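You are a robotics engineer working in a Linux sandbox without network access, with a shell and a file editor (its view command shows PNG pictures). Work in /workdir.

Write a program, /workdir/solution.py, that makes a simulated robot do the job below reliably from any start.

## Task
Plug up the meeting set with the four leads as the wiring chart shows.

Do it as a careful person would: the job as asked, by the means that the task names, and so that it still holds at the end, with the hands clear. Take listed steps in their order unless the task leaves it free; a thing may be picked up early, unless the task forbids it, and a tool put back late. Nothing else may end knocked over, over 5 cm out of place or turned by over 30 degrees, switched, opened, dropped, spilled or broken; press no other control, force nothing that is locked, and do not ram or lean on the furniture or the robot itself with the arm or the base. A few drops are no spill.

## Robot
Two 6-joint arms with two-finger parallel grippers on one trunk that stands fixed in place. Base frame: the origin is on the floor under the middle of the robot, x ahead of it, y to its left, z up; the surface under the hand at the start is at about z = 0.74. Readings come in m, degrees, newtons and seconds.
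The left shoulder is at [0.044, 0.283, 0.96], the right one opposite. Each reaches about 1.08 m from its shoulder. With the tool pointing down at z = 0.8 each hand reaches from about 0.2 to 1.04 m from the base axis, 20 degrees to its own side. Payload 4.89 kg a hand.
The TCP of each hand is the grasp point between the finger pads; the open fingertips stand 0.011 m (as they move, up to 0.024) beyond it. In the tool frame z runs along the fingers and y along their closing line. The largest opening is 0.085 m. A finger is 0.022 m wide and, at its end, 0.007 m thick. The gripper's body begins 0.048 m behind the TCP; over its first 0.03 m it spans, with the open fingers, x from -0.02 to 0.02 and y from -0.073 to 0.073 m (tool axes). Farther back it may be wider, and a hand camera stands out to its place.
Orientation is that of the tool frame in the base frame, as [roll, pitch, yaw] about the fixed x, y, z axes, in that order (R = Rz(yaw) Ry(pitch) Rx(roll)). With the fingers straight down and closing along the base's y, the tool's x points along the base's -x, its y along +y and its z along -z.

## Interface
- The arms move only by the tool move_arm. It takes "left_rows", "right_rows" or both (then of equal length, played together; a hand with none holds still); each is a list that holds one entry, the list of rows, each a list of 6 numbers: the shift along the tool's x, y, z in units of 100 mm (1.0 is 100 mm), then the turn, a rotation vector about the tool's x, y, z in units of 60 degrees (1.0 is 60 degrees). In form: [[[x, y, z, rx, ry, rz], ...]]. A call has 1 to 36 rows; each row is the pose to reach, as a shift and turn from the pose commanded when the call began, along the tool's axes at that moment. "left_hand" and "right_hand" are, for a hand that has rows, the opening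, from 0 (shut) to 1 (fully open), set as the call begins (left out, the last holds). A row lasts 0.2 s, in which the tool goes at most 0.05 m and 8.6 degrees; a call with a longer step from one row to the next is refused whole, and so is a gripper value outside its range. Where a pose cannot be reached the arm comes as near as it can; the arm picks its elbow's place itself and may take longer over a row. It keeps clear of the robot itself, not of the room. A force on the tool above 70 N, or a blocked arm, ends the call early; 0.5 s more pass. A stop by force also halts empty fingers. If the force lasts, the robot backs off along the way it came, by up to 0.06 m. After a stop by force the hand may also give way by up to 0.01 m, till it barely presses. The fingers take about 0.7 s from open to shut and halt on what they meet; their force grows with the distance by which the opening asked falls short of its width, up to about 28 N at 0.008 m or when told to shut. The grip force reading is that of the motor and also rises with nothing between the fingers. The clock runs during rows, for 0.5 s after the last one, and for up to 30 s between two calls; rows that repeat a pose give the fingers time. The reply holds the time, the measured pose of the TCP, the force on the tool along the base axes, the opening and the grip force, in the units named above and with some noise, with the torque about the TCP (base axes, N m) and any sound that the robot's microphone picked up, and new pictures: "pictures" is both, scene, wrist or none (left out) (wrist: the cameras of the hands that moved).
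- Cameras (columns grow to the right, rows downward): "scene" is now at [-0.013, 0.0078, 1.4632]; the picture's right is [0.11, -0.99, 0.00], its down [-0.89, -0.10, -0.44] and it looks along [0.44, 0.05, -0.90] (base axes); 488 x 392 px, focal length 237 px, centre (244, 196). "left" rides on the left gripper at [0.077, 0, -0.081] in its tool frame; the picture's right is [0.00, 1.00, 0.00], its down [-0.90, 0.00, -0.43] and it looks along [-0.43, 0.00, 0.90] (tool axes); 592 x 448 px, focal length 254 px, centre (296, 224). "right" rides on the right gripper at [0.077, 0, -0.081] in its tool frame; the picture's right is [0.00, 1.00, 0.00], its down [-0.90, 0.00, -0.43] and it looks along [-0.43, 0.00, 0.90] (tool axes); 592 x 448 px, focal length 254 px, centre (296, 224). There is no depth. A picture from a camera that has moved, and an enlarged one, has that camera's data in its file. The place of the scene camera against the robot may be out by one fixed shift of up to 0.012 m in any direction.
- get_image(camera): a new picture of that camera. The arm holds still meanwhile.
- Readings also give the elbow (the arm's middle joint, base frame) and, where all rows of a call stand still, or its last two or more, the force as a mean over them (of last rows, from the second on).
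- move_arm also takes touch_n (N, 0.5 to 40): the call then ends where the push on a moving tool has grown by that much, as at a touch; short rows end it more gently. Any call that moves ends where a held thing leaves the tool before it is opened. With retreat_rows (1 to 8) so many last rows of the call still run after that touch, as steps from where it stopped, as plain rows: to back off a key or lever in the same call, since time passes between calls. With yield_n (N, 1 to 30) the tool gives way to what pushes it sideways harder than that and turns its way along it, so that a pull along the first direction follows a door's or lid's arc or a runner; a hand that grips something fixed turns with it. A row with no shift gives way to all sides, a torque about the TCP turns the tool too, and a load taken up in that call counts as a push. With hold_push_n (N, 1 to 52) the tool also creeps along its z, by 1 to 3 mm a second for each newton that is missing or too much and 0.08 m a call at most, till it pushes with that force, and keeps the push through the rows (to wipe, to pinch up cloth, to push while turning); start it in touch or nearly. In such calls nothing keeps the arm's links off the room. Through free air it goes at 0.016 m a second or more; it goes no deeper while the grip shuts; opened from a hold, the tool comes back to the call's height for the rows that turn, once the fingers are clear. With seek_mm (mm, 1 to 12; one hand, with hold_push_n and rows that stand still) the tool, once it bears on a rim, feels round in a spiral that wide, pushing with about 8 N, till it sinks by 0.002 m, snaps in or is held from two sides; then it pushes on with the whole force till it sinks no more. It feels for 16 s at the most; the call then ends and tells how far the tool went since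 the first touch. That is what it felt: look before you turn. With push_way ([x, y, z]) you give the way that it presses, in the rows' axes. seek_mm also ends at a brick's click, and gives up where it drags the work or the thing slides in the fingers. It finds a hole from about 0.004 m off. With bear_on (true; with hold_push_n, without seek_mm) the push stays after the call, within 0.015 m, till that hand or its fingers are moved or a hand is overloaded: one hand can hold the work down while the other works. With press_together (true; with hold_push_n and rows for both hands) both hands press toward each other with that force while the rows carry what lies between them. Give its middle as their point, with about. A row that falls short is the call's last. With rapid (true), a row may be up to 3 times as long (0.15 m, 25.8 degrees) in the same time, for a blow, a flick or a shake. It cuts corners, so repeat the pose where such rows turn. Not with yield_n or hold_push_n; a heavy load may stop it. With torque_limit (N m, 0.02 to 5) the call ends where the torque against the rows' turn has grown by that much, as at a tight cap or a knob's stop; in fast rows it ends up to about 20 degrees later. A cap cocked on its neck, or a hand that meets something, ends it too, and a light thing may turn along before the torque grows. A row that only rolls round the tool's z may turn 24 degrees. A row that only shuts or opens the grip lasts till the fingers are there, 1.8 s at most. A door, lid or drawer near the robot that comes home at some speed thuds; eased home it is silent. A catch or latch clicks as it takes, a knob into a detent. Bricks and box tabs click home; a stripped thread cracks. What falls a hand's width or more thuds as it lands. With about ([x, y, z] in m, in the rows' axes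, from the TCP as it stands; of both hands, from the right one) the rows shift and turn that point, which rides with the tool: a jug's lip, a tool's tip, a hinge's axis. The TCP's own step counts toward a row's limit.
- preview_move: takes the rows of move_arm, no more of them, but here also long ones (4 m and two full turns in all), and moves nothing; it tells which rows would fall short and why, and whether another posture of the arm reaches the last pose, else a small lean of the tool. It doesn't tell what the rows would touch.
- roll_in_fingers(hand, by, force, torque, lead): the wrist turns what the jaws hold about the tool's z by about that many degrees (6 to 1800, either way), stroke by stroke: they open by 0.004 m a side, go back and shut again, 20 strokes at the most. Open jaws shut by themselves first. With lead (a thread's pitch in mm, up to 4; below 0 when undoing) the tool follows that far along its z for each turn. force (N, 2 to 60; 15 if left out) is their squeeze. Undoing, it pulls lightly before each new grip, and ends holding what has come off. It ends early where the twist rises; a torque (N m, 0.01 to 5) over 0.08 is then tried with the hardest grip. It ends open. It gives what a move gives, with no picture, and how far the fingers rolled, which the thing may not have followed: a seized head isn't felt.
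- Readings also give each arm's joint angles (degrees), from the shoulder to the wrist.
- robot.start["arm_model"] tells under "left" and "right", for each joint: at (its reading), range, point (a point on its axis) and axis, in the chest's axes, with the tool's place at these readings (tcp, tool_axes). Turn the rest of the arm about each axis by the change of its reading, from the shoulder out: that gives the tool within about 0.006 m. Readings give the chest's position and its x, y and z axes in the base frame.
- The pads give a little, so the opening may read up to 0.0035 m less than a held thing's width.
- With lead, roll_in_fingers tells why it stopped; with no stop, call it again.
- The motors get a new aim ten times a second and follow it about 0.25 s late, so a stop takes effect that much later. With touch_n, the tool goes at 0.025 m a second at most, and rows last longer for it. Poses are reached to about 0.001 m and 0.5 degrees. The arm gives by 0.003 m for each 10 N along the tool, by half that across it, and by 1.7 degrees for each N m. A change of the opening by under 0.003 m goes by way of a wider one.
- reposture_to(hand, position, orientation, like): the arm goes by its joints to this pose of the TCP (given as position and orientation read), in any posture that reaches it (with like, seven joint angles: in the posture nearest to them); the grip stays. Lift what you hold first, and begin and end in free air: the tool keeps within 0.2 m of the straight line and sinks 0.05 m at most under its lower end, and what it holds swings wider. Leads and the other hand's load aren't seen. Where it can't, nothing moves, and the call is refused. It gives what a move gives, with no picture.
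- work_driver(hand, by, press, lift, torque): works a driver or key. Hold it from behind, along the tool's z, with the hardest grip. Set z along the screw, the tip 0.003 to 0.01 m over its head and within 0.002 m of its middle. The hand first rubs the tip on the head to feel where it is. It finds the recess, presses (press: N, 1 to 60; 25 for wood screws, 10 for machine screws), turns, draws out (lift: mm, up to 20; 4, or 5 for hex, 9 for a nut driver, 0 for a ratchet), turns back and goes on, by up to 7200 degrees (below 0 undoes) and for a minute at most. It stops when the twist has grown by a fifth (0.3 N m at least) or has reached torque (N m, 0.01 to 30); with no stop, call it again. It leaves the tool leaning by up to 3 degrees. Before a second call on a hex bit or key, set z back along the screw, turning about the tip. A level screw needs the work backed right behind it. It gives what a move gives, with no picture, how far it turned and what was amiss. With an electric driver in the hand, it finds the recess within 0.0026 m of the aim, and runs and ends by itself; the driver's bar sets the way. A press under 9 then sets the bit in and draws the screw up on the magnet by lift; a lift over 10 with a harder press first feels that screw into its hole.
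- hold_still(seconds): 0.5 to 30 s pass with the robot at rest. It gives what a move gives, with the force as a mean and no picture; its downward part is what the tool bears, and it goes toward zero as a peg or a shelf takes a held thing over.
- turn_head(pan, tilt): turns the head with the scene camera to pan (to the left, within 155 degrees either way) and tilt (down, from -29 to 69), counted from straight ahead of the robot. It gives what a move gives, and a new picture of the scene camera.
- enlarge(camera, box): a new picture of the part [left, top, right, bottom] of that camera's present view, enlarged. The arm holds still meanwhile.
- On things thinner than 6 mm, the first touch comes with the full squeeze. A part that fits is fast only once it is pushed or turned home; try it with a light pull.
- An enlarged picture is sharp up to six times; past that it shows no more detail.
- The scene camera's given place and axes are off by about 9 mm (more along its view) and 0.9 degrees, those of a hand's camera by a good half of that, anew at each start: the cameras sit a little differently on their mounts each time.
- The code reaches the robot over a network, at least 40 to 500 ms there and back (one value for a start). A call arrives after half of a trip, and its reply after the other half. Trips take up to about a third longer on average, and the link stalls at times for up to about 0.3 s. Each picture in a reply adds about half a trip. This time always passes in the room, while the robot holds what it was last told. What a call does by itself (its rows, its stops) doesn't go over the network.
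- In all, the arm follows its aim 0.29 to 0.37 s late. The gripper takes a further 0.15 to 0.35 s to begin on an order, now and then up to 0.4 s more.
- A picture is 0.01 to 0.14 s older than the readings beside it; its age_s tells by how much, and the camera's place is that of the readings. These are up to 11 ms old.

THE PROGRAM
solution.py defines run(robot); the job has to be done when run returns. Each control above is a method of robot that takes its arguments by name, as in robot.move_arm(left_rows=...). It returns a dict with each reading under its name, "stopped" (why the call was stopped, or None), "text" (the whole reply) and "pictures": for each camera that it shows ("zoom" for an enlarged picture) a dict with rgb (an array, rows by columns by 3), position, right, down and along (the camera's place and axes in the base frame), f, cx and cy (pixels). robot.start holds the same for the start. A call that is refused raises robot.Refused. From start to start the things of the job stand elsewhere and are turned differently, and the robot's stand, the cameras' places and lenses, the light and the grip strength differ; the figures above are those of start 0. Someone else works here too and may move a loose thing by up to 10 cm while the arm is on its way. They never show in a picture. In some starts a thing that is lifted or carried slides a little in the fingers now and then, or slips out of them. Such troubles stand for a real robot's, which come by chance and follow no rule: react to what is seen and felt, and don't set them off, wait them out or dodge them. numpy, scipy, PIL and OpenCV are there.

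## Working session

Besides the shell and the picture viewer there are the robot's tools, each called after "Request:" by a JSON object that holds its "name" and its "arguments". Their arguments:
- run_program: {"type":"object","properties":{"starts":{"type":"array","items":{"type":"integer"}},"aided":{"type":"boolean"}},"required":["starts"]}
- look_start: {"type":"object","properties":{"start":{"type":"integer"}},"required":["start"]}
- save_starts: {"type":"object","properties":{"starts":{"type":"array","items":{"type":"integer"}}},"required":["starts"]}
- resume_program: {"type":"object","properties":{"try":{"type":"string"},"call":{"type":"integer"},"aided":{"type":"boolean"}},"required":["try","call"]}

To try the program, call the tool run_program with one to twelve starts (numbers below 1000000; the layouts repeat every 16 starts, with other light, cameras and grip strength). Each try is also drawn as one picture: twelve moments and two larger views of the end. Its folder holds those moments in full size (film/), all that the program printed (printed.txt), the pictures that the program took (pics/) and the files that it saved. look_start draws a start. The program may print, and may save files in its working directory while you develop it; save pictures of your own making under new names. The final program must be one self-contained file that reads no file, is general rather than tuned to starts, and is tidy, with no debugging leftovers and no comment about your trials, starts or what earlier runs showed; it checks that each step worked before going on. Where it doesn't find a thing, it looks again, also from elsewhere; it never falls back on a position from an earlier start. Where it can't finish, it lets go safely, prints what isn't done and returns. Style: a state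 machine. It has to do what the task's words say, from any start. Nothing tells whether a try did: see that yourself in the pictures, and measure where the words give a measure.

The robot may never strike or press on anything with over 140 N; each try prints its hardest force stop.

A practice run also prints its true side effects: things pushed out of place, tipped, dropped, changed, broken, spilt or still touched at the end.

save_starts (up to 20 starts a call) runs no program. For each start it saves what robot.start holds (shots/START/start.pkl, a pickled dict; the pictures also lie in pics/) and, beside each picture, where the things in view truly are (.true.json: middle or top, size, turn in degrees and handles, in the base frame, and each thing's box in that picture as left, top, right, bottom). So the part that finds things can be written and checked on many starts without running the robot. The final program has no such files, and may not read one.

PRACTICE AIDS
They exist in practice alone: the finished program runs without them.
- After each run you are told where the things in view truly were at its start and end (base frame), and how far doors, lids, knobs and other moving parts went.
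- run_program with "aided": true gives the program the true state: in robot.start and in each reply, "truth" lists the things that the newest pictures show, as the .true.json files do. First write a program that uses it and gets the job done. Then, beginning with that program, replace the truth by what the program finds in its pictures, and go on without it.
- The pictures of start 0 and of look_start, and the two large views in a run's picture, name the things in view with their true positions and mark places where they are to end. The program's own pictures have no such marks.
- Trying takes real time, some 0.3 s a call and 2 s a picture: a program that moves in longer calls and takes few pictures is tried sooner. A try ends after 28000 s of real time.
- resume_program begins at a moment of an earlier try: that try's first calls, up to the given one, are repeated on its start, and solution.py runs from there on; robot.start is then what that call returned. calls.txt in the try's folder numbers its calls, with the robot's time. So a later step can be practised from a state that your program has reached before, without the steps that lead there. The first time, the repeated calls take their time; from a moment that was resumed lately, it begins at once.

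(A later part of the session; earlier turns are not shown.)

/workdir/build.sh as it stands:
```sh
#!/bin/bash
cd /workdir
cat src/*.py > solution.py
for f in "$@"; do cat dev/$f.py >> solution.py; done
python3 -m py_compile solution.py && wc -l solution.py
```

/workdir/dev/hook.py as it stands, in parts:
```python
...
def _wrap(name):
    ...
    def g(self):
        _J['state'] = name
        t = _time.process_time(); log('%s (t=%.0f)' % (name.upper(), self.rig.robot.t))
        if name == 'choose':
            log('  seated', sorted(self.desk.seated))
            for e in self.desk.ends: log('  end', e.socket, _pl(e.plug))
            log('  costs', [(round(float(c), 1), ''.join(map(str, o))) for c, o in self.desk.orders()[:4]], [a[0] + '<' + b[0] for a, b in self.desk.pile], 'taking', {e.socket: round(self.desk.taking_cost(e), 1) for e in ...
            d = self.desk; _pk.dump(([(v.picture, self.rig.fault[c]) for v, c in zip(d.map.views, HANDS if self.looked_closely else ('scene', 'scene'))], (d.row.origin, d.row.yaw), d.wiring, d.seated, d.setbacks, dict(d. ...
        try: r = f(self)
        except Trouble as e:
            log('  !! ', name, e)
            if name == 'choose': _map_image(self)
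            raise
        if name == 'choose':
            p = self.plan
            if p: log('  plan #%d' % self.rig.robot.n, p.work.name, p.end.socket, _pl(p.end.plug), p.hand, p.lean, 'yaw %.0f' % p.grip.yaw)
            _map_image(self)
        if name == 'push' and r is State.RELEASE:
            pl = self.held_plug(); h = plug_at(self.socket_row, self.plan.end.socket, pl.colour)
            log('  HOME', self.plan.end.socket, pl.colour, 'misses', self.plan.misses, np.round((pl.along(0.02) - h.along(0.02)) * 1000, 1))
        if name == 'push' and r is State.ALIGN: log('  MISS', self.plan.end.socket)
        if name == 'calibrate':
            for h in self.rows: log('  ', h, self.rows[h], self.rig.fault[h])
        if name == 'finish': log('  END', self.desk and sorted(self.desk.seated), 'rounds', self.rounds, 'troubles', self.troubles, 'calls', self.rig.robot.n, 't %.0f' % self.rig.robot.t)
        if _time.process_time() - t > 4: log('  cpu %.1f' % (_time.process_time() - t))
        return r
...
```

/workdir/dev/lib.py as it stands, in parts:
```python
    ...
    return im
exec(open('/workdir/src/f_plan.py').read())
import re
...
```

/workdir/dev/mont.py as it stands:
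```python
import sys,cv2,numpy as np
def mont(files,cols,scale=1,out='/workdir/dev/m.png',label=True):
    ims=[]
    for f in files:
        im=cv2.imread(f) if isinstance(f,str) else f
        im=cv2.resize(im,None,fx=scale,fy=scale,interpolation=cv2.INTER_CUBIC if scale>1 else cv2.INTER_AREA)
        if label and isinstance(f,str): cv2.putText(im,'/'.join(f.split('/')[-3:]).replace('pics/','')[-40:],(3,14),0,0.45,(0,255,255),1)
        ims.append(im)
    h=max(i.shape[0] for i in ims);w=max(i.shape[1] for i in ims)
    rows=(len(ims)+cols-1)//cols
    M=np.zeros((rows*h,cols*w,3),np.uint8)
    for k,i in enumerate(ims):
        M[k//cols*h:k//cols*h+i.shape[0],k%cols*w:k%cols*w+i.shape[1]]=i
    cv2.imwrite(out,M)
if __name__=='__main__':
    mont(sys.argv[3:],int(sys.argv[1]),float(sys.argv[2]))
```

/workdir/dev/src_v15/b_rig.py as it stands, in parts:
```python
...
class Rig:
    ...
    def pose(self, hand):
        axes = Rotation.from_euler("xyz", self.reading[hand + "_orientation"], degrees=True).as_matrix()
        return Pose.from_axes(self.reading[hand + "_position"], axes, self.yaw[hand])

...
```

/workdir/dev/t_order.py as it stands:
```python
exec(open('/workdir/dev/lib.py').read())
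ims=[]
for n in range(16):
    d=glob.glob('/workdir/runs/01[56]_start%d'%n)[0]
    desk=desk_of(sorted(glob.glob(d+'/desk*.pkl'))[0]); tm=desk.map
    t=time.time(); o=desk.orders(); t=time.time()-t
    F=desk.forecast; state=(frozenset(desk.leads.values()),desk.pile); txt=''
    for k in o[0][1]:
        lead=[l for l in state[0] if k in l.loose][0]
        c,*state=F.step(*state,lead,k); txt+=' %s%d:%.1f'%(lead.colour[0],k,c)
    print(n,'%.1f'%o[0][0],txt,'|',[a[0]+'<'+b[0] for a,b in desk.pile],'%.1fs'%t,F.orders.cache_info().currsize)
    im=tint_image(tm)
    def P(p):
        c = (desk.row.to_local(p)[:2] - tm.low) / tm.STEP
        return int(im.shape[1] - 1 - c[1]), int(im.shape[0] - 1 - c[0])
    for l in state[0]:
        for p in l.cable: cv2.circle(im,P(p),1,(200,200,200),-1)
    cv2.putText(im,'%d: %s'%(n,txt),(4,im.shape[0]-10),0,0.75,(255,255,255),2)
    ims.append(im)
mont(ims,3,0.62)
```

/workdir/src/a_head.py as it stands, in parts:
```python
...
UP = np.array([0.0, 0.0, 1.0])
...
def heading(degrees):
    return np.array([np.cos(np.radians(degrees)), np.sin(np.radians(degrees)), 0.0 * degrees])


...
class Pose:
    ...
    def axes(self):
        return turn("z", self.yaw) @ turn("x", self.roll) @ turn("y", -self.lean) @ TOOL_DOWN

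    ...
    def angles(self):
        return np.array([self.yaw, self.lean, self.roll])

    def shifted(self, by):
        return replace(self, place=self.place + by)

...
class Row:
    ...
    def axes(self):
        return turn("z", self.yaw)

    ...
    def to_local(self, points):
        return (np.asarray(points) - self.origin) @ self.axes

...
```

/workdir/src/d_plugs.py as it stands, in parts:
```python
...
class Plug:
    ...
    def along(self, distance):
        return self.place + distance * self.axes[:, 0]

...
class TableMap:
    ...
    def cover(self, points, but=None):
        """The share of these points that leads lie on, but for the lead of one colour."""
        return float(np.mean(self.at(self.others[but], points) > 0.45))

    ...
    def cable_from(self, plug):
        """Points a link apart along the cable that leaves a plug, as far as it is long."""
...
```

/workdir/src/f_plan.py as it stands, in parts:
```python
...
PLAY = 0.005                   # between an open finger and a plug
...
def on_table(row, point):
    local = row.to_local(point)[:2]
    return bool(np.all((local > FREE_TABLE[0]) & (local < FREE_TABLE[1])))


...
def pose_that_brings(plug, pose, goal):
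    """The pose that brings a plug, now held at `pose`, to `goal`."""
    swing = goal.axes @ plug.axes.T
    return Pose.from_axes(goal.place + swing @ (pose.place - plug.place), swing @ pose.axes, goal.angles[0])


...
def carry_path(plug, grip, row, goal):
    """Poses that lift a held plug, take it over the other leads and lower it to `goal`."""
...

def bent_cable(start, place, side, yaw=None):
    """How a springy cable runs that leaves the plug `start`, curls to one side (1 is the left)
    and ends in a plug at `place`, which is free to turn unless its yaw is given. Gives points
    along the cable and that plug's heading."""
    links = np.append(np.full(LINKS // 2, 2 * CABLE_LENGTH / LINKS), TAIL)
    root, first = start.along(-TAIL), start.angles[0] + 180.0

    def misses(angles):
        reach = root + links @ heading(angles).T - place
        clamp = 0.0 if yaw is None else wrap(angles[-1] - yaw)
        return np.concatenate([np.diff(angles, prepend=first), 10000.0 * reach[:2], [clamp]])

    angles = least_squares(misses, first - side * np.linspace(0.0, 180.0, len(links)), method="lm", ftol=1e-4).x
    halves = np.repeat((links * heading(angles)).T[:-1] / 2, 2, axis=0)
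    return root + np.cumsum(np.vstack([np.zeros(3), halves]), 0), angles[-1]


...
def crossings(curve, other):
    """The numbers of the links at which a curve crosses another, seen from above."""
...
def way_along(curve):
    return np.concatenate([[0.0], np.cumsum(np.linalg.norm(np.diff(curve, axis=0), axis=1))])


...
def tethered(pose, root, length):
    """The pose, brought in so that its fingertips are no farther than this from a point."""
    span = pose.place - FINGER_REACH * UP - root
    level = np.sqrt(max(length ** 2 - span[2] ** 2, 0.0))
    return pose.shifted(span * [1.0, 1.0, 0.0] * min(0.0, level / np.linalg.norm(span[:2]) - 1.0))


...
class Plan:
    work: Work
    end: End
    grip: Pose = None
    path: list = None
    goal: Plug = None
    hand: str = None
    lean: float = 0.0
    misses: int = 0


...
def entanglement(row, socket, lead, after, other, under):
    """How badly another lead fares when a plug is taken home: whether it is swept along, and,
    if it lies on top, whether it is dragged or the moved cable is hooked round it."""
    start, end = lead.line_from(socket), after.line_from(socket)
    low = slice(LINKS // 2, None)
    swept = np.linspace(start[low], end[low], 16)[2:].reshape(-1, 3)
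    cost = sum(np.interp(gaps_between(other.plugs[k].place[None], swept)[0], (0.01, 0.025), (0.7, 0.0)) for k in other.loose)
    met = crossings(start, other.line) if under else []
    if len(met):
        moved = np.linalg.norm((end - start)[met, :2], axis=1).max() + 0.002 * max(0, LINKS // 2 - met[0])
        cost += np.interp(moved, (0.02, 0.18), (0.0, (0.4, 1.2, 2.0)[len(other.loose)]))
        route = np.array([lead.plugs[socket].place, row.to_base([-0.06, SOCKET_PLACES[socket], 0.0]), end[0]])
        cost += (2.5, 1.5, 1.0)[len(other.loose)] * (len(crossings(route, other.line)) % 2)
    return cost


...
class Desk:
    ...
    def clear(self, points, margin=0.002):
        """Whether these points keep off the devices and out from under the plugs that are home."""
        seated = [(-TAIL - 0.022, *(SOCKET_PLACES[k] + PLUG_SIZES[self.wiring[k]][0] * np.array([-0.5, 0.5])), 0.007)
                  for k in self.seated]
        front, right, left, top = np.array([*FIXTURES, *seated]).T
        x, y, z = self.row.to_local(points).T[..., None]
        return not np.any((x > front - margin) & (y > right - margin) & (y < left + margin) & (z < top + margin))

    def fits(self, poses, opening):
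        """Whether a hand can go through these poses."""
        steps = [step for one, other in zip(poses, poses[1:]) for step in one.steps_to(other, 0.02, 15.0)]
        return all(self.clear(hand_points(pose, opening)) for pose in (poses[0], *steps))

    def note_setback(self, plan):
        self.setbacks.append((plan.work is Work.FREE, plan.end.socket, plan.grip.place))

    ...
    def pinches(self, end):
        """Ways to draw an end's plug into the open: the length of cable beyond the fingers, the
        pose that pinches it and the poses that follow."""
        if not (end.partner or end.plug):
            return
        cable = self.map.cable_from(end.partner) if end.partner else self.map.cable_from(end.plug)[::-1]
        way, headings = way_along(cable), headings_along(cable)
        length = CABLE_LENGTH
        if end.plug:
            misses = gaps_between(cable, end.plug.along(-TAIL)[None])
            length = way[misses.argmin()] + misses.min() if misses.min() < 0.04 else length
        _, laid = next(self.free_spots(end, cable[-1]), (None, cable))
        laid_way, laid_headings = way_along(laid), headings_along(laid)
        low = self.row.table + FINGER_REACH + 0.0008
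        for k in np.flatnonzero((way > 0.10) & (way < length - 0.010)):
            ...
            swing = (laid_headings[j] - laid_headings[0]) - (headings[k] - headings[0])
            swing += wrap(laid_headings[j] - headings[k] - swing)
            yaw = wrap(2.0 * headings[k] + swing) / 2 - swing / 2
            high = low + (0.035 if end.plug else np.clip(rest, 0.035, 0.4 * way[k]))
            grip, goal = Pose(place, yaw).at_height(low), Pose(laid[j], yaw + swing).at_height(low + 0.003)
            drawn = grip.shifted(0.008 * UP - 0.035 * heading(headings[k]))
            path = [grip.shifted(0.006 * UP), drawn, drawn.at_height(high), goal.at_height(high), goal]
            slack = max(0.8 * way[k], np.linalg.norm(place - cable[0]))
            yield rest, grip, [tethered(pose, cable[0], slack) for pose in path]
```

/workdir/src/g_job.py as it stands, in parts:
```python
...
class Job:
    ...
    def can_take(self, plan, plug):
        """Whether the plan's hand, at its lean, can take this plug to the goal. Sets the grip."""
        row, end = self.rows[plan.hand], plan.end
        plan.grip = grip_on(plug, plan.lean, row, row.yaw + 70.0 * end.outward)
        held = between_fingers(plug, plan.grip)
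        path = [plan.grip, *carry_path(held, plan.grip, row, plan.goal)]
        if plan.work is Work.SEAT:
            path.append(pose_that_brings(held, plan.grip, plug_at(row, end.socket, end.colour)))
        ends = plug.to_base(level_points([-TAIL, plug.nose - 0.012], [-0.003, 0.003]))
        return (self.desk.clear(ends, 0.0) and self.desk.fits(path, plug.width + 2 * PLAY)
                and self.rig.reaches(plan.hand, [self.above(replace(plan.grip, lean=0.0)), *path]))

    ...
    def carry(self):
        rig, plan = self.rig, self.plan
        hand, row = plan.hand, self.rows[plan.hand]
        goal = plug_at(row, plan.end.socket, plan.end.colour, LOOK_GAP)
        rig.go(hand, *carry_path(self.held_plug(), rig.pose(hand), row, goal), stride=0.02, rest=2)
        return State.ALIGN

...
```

```bash
cd /workdir && grep -A14 '^CARRY' runs/020_start10/log.txt | cut -c1-200; python3 - <<'EOF'
import sys,glob,cv2
sys.path.insert(0,'/workdir/dev')
from mont import mont
d='/workdir/runs/020_start10'
ims=[cv2.imread(f) for f in sorted(glob.glob(d+'/map*.jpg'))+sorted(glob.glob(d+'/v*_align.jpg'))+sorted(glob.glob(d+'/film/*'))[-4:]]
mont(ims,3,0.7)
EOF
```

```text
CARRY (t=193)
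    #26 t198.0 r n21 [-54.2  24.   25.9] [-179.7, 14.8, 179.7] F[-0.4  5.2 -0.2] w16.9 g22 
ALIGN (t=198)
    #27 enlarge right
      truth [-145.  243.  -27.] yaw 68.0 tilt 90 [0.74, 0.751]
      truth [-48.  24.   4.] yaw -1.0 tilt 89 [0.77, 0.782]
      fit yellow [-46.   24.    2.3] [-1.4 -0.3  0.5] share 0.92  change [1.3 0.3 0.9] [ 0.8 -0.6 -1. ]
      socket (array([-0. ,  0.2,  0.5]), array([13.1,  5.7]))
PUSH (t=198)
    #28 t201.1 r n3 [-37.4  24.8  24.1] [-179.4, 14.8, -179.0] F[-0.3  4.   0.8] w16.9 g23 
    #29 t202.6 r n2 [-40.1  23.5  24.3] [-179.0, 14.2, -178.6] F[-0.4  4.2 -0.4] w16.9 g24 
    #30 t206.0 r n12 [-20.3  23.8  23.2] [-179.0, 13.4, -178.5] F[ 0.3  3.6 -1.1] w16.9 g22 touch_n=20.00 | heard: snap, pop | touch
  HOME 3 yellow misses 0 [ 2.8 -0.2 -1.5]
RELEASE (t=206)
    #31 t208.3 r n4 [-20.3  23.8  23.1] [-179.0, 13.4, -178.5] F[ 0.2  0.8 -0.1] w26.0 g0 right_hand=0.30
```

View /workdir/dev/m.png

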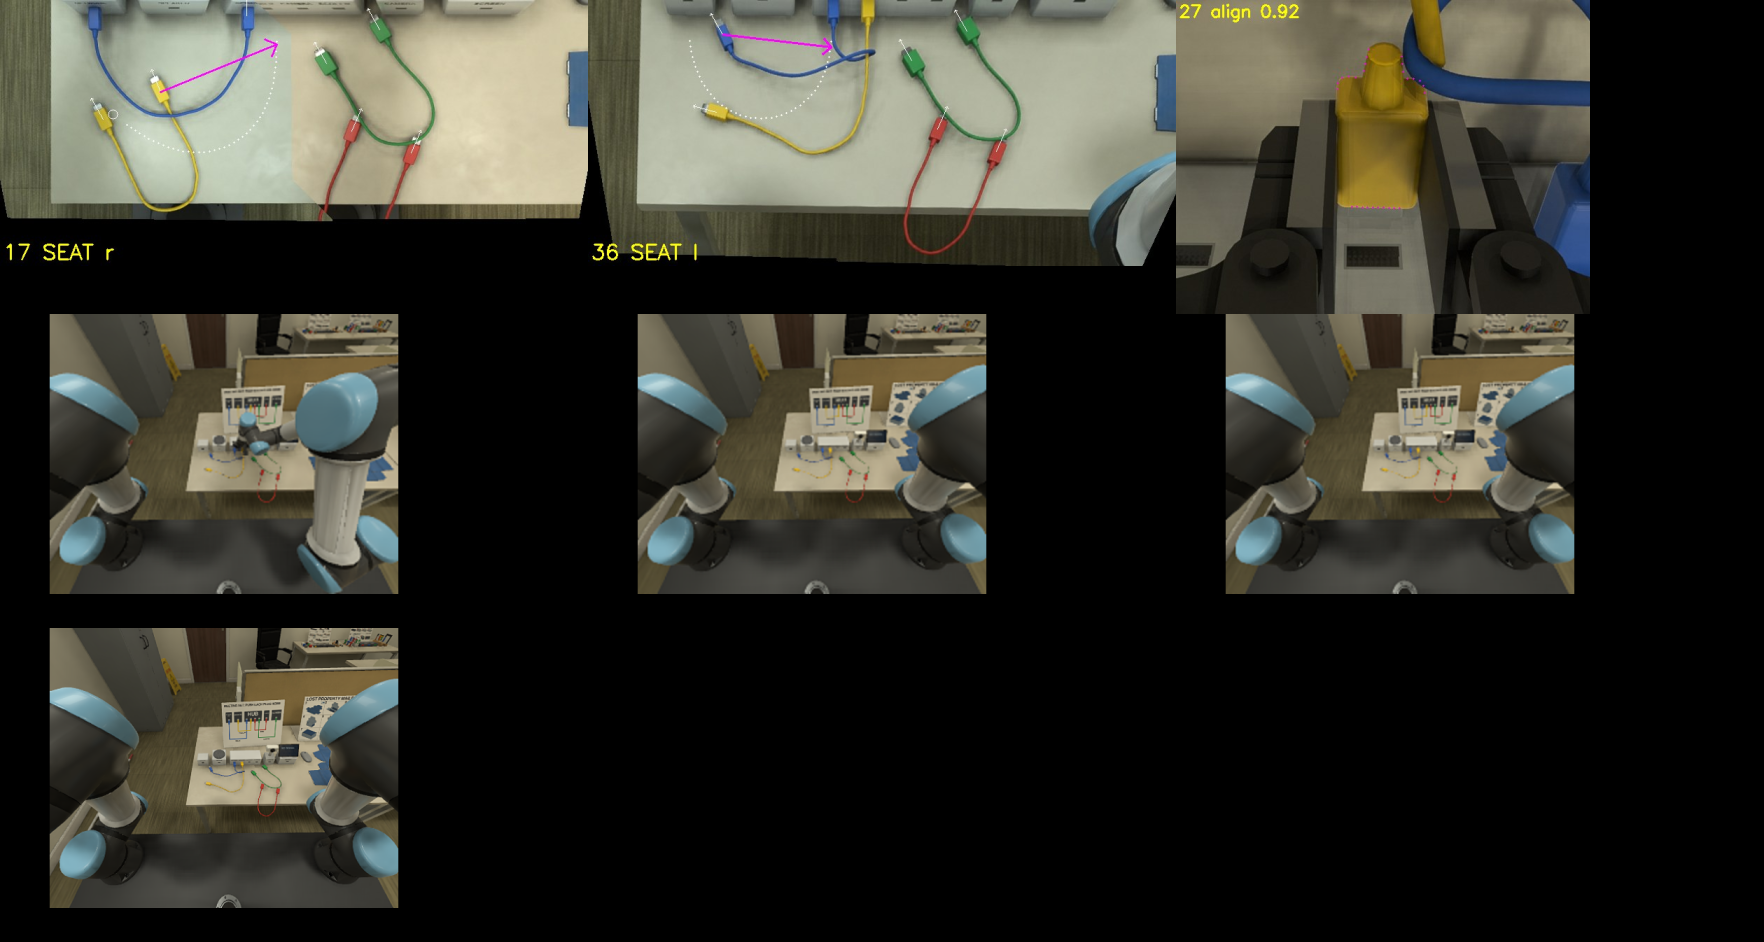

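```bash
cd /workdir && python3 dev/mkexp.py 016_start10 3 '_cp=carry_path\ndef carry_path(plug, grip, row, goal):\n    ahead=plug.axes[:,0]*[1,1,0]\n    d=float(np.clip((-0.055-row.to_local(plug.place)[0])/max(0.3,ahead@row.axes[:,0]),0,0.06))\n    g2=grip.shifted(0.004*UP+d*ahead)\n    return [grip.shifted(0.004*UP), g2, *_cp(plug.carried(grip,g2),g2,row,goal)]' && ./build.sh hook exp
cat > dev/show.py <<'EOF'
import sys,glob,cv2
sys.path.insert(0,'/workdir/dev')
from mont import mont
ims=[]
for d in sys.argv[1:]:
    ims+=[cv2.imread(f) for f in sorted(glob.glob(d+'/map*.jpg')+glob.glob(d+'/v*_align.jpg'),key=lambda f:f.split('/')[-1].lstrip('mapv'))]
mont(ims,3,0.6)
EOF
```

```text
1689 solution.py
```

Request:
{"name": "resume_program", "arguments": {"try": "016_start10", "call": 59, "aided": true}}

```text
start 10: the program ran to its end; ended at 243 s after 48 calls; force stops 0; side effects: none; picture: runs/021_start10/film.png
truly, at the start (base frame, m): blue lead middle [0.453, -0.032, 0.743]; blue plug middle [0.553, 0.019, 0.746], turned -86.0 degrees; blue plug middle [0.559, -0.07, 0.746], turned -86.0 degrees; yellow lead middle [0.377, 0.062, 0.743]; yellow plug middle [0.449, 0.146, 0.745], turned -64.0 degrees; yellow plug middle [0.488, 0.065, 0.745], turned -64.0 degrees; red lead middle [0.322, -0.215, 0.741]; red plug middle [0.433, -0.209, 0.745], turned -111.0 degrees; red plug middle [0.401, -0.293, 0.745], turned -111.0 degrees; green lead middle [0.469, -0.267, 0.748]; green plug middle [0.529, -0.173, 0.746], turned -59.0 degrees; green plug middle [0.575, -0.25, 0.746], turned -59.0 degrees; blue mailer left inner wall middle [0.493, -0.551, 0.741], turned to 0.0 degrees (shut 90.0, open 0.0); grey travel mouse middle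 [0.66, -0.545, 0.751], turned -82.0 degrees; blue mailer left wall top middle [0.493, -0.585, 0.741], turned to 0.0 degrees (shut 90.0, open 0.0); blue mailer left outer wall middle [0.493, -0.62, 0.741], turned to -0.0 degrees (shut 90.0, open 0.0)
truly, at the end (base frame, m): blue lead middle [0.496, 0.047, 0.756]; blue plug middle [0.586, 0.15, 0.772], turned -90.0 degrees; blue plug middle [0.586, -0.053, 0.772], turned -90.0 degrees; yellow lead middle [0.477, -0.002, 0.75]; yellow plug middle [0.501, 0.16, 0.746], turned -19.0 degrees; yellow plug middle [0.584, -0.101, 0.772], turned -90.0 degrees; red lead middle [0.322, -0.215, 0.741]; red plug middle [0.433, -0.209, 0.745], turned -111.0 degrees; red plug middle [0.401, -0.293, 0.745], turned -111.0 degrees; green lead middle [0.469, -0.267, 0.748]; green plug middle [0.529, -0.173, 0.746], turned -59.0 degrees; green plug middle [0.575, -0.25, 0.746], turned -59.0 degrees; blue mailer front wall middle [0.402, -0.75, 0.741], turned to 0.0 degrees (shut 90.0, open 0.0); blue mailer left front ear middle [0.403, -0.629, 0.741], turned to -0.0 degrees (shut 90.0, open 0.0); blue mailer right front ear middle [0.403, -0.871, 0.741], turned to -0.0 degrees (shut 90.0, open 0.0); blue mailer middle [0.493, -0.75, 0.741], turned -90.0 degrees
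truly, parts that move: blue mailer left inner wall turns from 90 (shut) to 0 (open) degrees: 0 at the start, 0 to 0 on the way, 0 at the end; blue mailer left wall top turns from 90 (shut) to 0 (open) degrees: 0 at the start, 0 to 0 on the way, 0 at the end; blue mailer left outer wall turns from 90 (shut) to 0 (open) degrees: -0 at the start, -0 to -0 on the way, -0 at the end; blue mailer front wall turns from 90 (shut) to 0 (open) degrees: 0 at the start, 0 to 0 on the way, 0 at the end; blue mailer left front ear turns from 90 (shut) to 0 (open) degrees: -0 at the start, -0 to -0 on the way, -0 at the end; blue mailer right front ear turns from 90 (shut) to 0 (open) degrees: -0 at the start, -0 to -0 on the way, -0 at the end
Not done: no plug is home in speaker, hub port 1, hub port 3, hub port 4, camera, screen.
```

```bash
cd /workdir && grep -A12 '^CARRY' runs/021_start10/log.txt | grep '#' | cut -c1-200; python3 dev/show.py runs/021_start10
```

```text
    #26 t200.1 r n27 [-54.3  24.5  22.8] [-179.6, 15.4, -179.9] F[ 0.3 -0.  -0.1] w16.9 g22 
    #27 enlarge right
    #28 t202.8 r n3 [-36.8  24.   23.4] [179.4, 16.0, 179.8] F[-0.1  0.3 -0.3] w16.9 g23 
    #29 t204.2 r n2 [-38.8  24.1  22.4] [179.5, 16.0, 179.3] F[0.6 0.  0.1] w16.9 g23 
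    #30 t207.2 r n11 [-20.5  24.1  21.6] [179.5, 15.3, 179.5] F[ 2.3  0.4 -1.1] w16.6 g23 touch_n=20.00 | heard: snap | touch
```

View /workdir/dev/m.png

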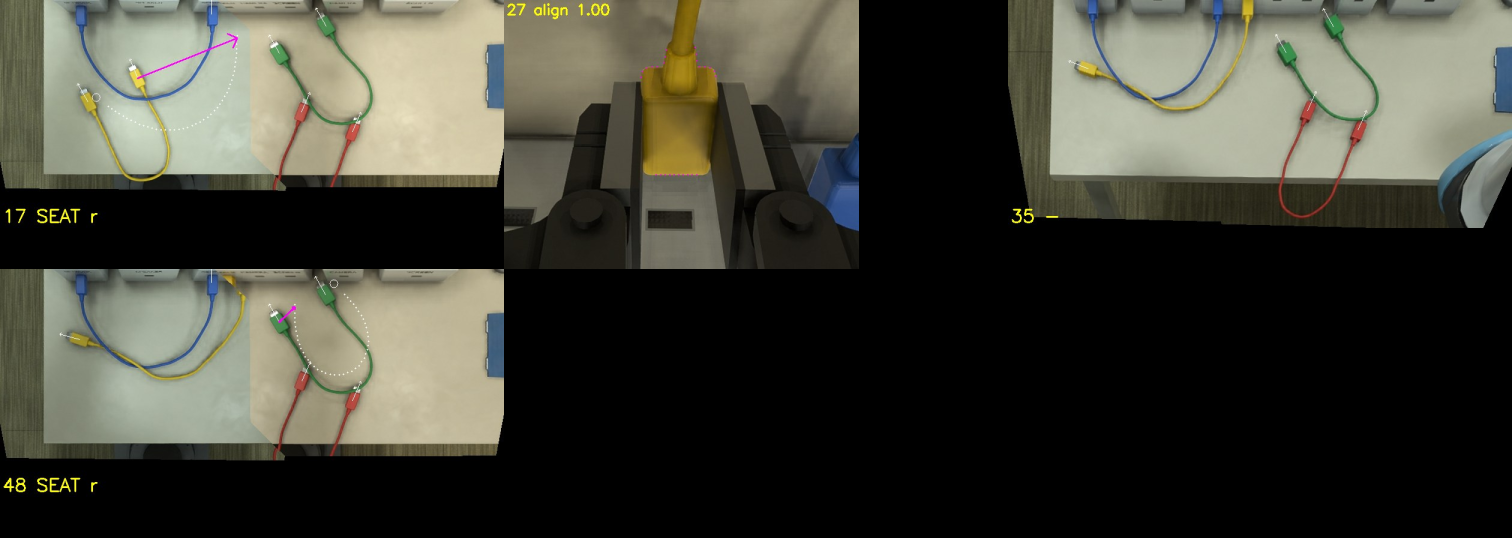

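```bash
cd /workdir && python3 - <<'EOF'
s=open('src/f_plan.py').read()
old=s[s.index('def carry_path'):s.index('def bent_cable')]
new='''def carry_path(plug, grip, row, goal, run_up=0.0):
    """Poses that draw a held plug ahead by `run_up`, lift it, take it over the other leads and
    lower it to `goal`."""
    height = row.table + np.clip(0.05 + 0.25 * np.linalg.norm(goal.place - plug.place), 0.06, 0.11)
    ahead, slide = row.axes[:, 0], run_up * (heading(plug.angles[0]) + 0.15 * UP)
    end = pose_that_brings(plug, grip, goal)
    room = 0.05 + 0.045 * min(1.0, abs(grip.yaw - row.yaw) / 70.0)
    drawn = [grip.shifted(0.003 * UP), grip.shifted(0.003 * UP + slide)] if run_up else []
    lifted = grip.shifted(slide + UP * max(0.01, height - (plug.place + slide)[2]))
    backed = lifted.shifted(-ahead * max(0.0, row.to_local(plug.place + slide)[0] + room))
    over = end.shifted(UP * (height - goal.place[2]) - ahead * max(0.0, row.to_local(goal.place)[0] + room))
    return [*drawn, lifted, backed, over, end]


'''
s=s.replace(old,new)
s=s.replace('''        cost += np.interp(moved, (0.02, 0.18), (0.0, (0.4, 1.2, 2.0)[len(other.loose)]))
''','''        cost += np.interp(moved, (0.02, 0.18), (0.0, (0.2, 1.2, 2.0)[len(other.loose)]))
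''')
s=s.replace('''        cost += (2.5, 1.5, 1.0)[len(other.loose)] * (len(crossings(route, other.line)) % 2)
''','''        cost += np.interp(met[0], (2, 9), (2.0, 0.7)) * (len(crossings(route, other.line)) % 2)
''')
s=s.replace('''    def note_setback(''','''    def run_up(self, plug, grip):
        """How far to draw a plug ahead before lifting it, so that a lead that lies across its
        cable does not lodge behind its boot."""
        cable = self.map.cable_from(plug)
        covered = [way for way, link in zip(way_along(cable), zip(cable, cable[1:]))
                   if self.map.cover(np.linspace(*link, 4), but=plug.colour)]
        for way in np.arange(0.06 - min(covered, default=1.0), 0.01, -0.005):
            slide = way * heading(plug.angles[0])
            tip = plug.along(plug.nose) + slide
            if on_table(self.row, tip) and self.clear([tip], 0.015) and self.fits([grip.shifted(slide)], plug.width + 2 * PLAY):
                return way
        return 0.0

    def note_setback(''')
s=s.replace("    lean: float = 0.0\n    misses","    lean: float = 0.0\n    run_up: float = 0.0\n    misses")
s=s.replace('''        if not (end.partner or end.plug):
            return
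        cable = self.map.cable_from(end.partner) if end.partner else self.map.cable_from(end.plug)[::-1]
''','''        if not end.partner:
            return
        cable = self.map.cable_from(end.partner)
''')
s=s.replace('''            yield rest, grip, [tethered(pose, cable[0], slack) for pose in path]
''','''            if on_table(self.row, goal.place):
                yield rest, grip, [tethered(pose, cable[0], slack) for pose in path]
''')
open('src/f_plan.py','w').write(s)
s=open('src/g_job.py').read()
s=s.replace('''        path = [plan.grip, *carry_path(held, plan.grip, row, plan.goal)]
''','''        plan.run_up = self.desk.run_up(plug, plan.grip)
        path = [plan.grip, *carry_path(held, plan.grip, row, plan.goal, plan.run_up)]
''')
s=s.replace("rig.pose(hand), row, goal), stride=0.02, rest=2)","rig.pose(hand), row, goal, plan.run_up), stride=0.02, rest=2)")
open('src/g_job.py','w').write(s)
s=open('dev/hook.py').read()
s=s.replace("'yaw %.0f' % p.grip.yaw)","'yaw %.0f' % p.grip.yaw, 'run-up %.3f' % p.run_up if p.run_up else '')")
open('dev/hook.py','w').write(s)
EOF
python3 dev/t_order.py
```

```text
0 7.8  b0:0.5 b2:0.8 y3:2.3 y1:1.7 g7:0.0 g5:0.2 r4:0.8 r6:1.5 | ['r<g'] 0.3s 930
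1 9.8  r4:0.0 g5:2.8 g7:0.8 r6:0.0 y3:0.0 y1:0.7 b0:0.9 b2:4.6 | ['b<g'] 0.4s 972
2 8.3  b0:0.1 b2:0.3 r4:0.0 r6:0.5 y3:0.9 y1:3.7 g7:1.1 g5:1.7 | [] 0.3s 1258
3 8.2  b0:0.0 b2:0.7 y3:1.8 y1:3.5 g7:0.0 g5:0.0 r4:1.6 r6:0.6 | [] 0.4s 1024
4 10.7  r4:0.9 r6:1.5 y3:0.0 b0:0.2 b2:4.5 y1:0.4 g7:0.1 g5:3.1 | ['b<y', 'r<g'] 0.4s 1120
5 7.2  y3:0.0 y1:0.0 b0:1.2 b2:0.1 r4:0.2 r6:0.2 g7:0.9 g5:4.6 | ['b<y'] 0.3s 1260
6 6.5  y3:0.2 y1:0.0 b0:3.7 b2:0.1 r4:0.0 r6:0.0 g7:2.3 g5:0.2 | [] 0.4s 1116
7 10.8  b2:2.1 y3:0.5 y1:0.2 b0:4.4 g5:0.5 r4:0.6 g7:0.7 r6:1.8 | [] 0.4s 1190
8 11.5  b0:2.6 b2:0.0 r4:0.0 r6:0.7 g7:2.4 g5:1.2 y3:1.1 y1:3.5 | ['g<b'] 0.6s 918
9 10.5  b0:1.2 b2:1.6 r6:2.5 g7:1.3 r4:0.8 g5:0.4 y3:2.4 y1:0.4 | ['g<b'] 0.3s 1020
10 3.8  y3:0.0 b0:0.9 b2:0.8 y1:0.8 g7:0.2 g5:0.0 r4:0.0 r6:0.9 | [] 0.3s 870
11 12.2  r6:0.6 r4:0.0 g5:2.5 g7:2.9 y3:0.0 y1:0.7 b0:0.9 b2:4.6 | ['b<g'] 0.3s 1116
12 10.0  g7:0.0 g5:0.1 r4:0.8 r6:6.0 y1:0.4 b0:2.2 b2:0.2 y3:0.2 | ['b<y', 'r<g'] 0.5s 1088
13 7.8  y3:0.0 y1:0.7 b0:0.9 b2:4.5 g7:0.0 g5:0.2 r4:1.5 r6:0.0 | ['g<r'] 0.4s 952
14 7.8  b0:0.7 b2:0.0 y3:4.7 y1:0.1 g7:1.5 g5:0.0 r4:0.8 r6:0.0 | ['y<b'] 0.4s 1188
15 9.8  g7:0.0 g5:0.8 r4:3.7 r6:1.5 y3:0.0 b0:0.9 y1:2.8 b2:0.0 | [] 0.4s 896
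```

```bash
cd /workdir && ./build.sh hook
```

```text
1674 solution.py
```

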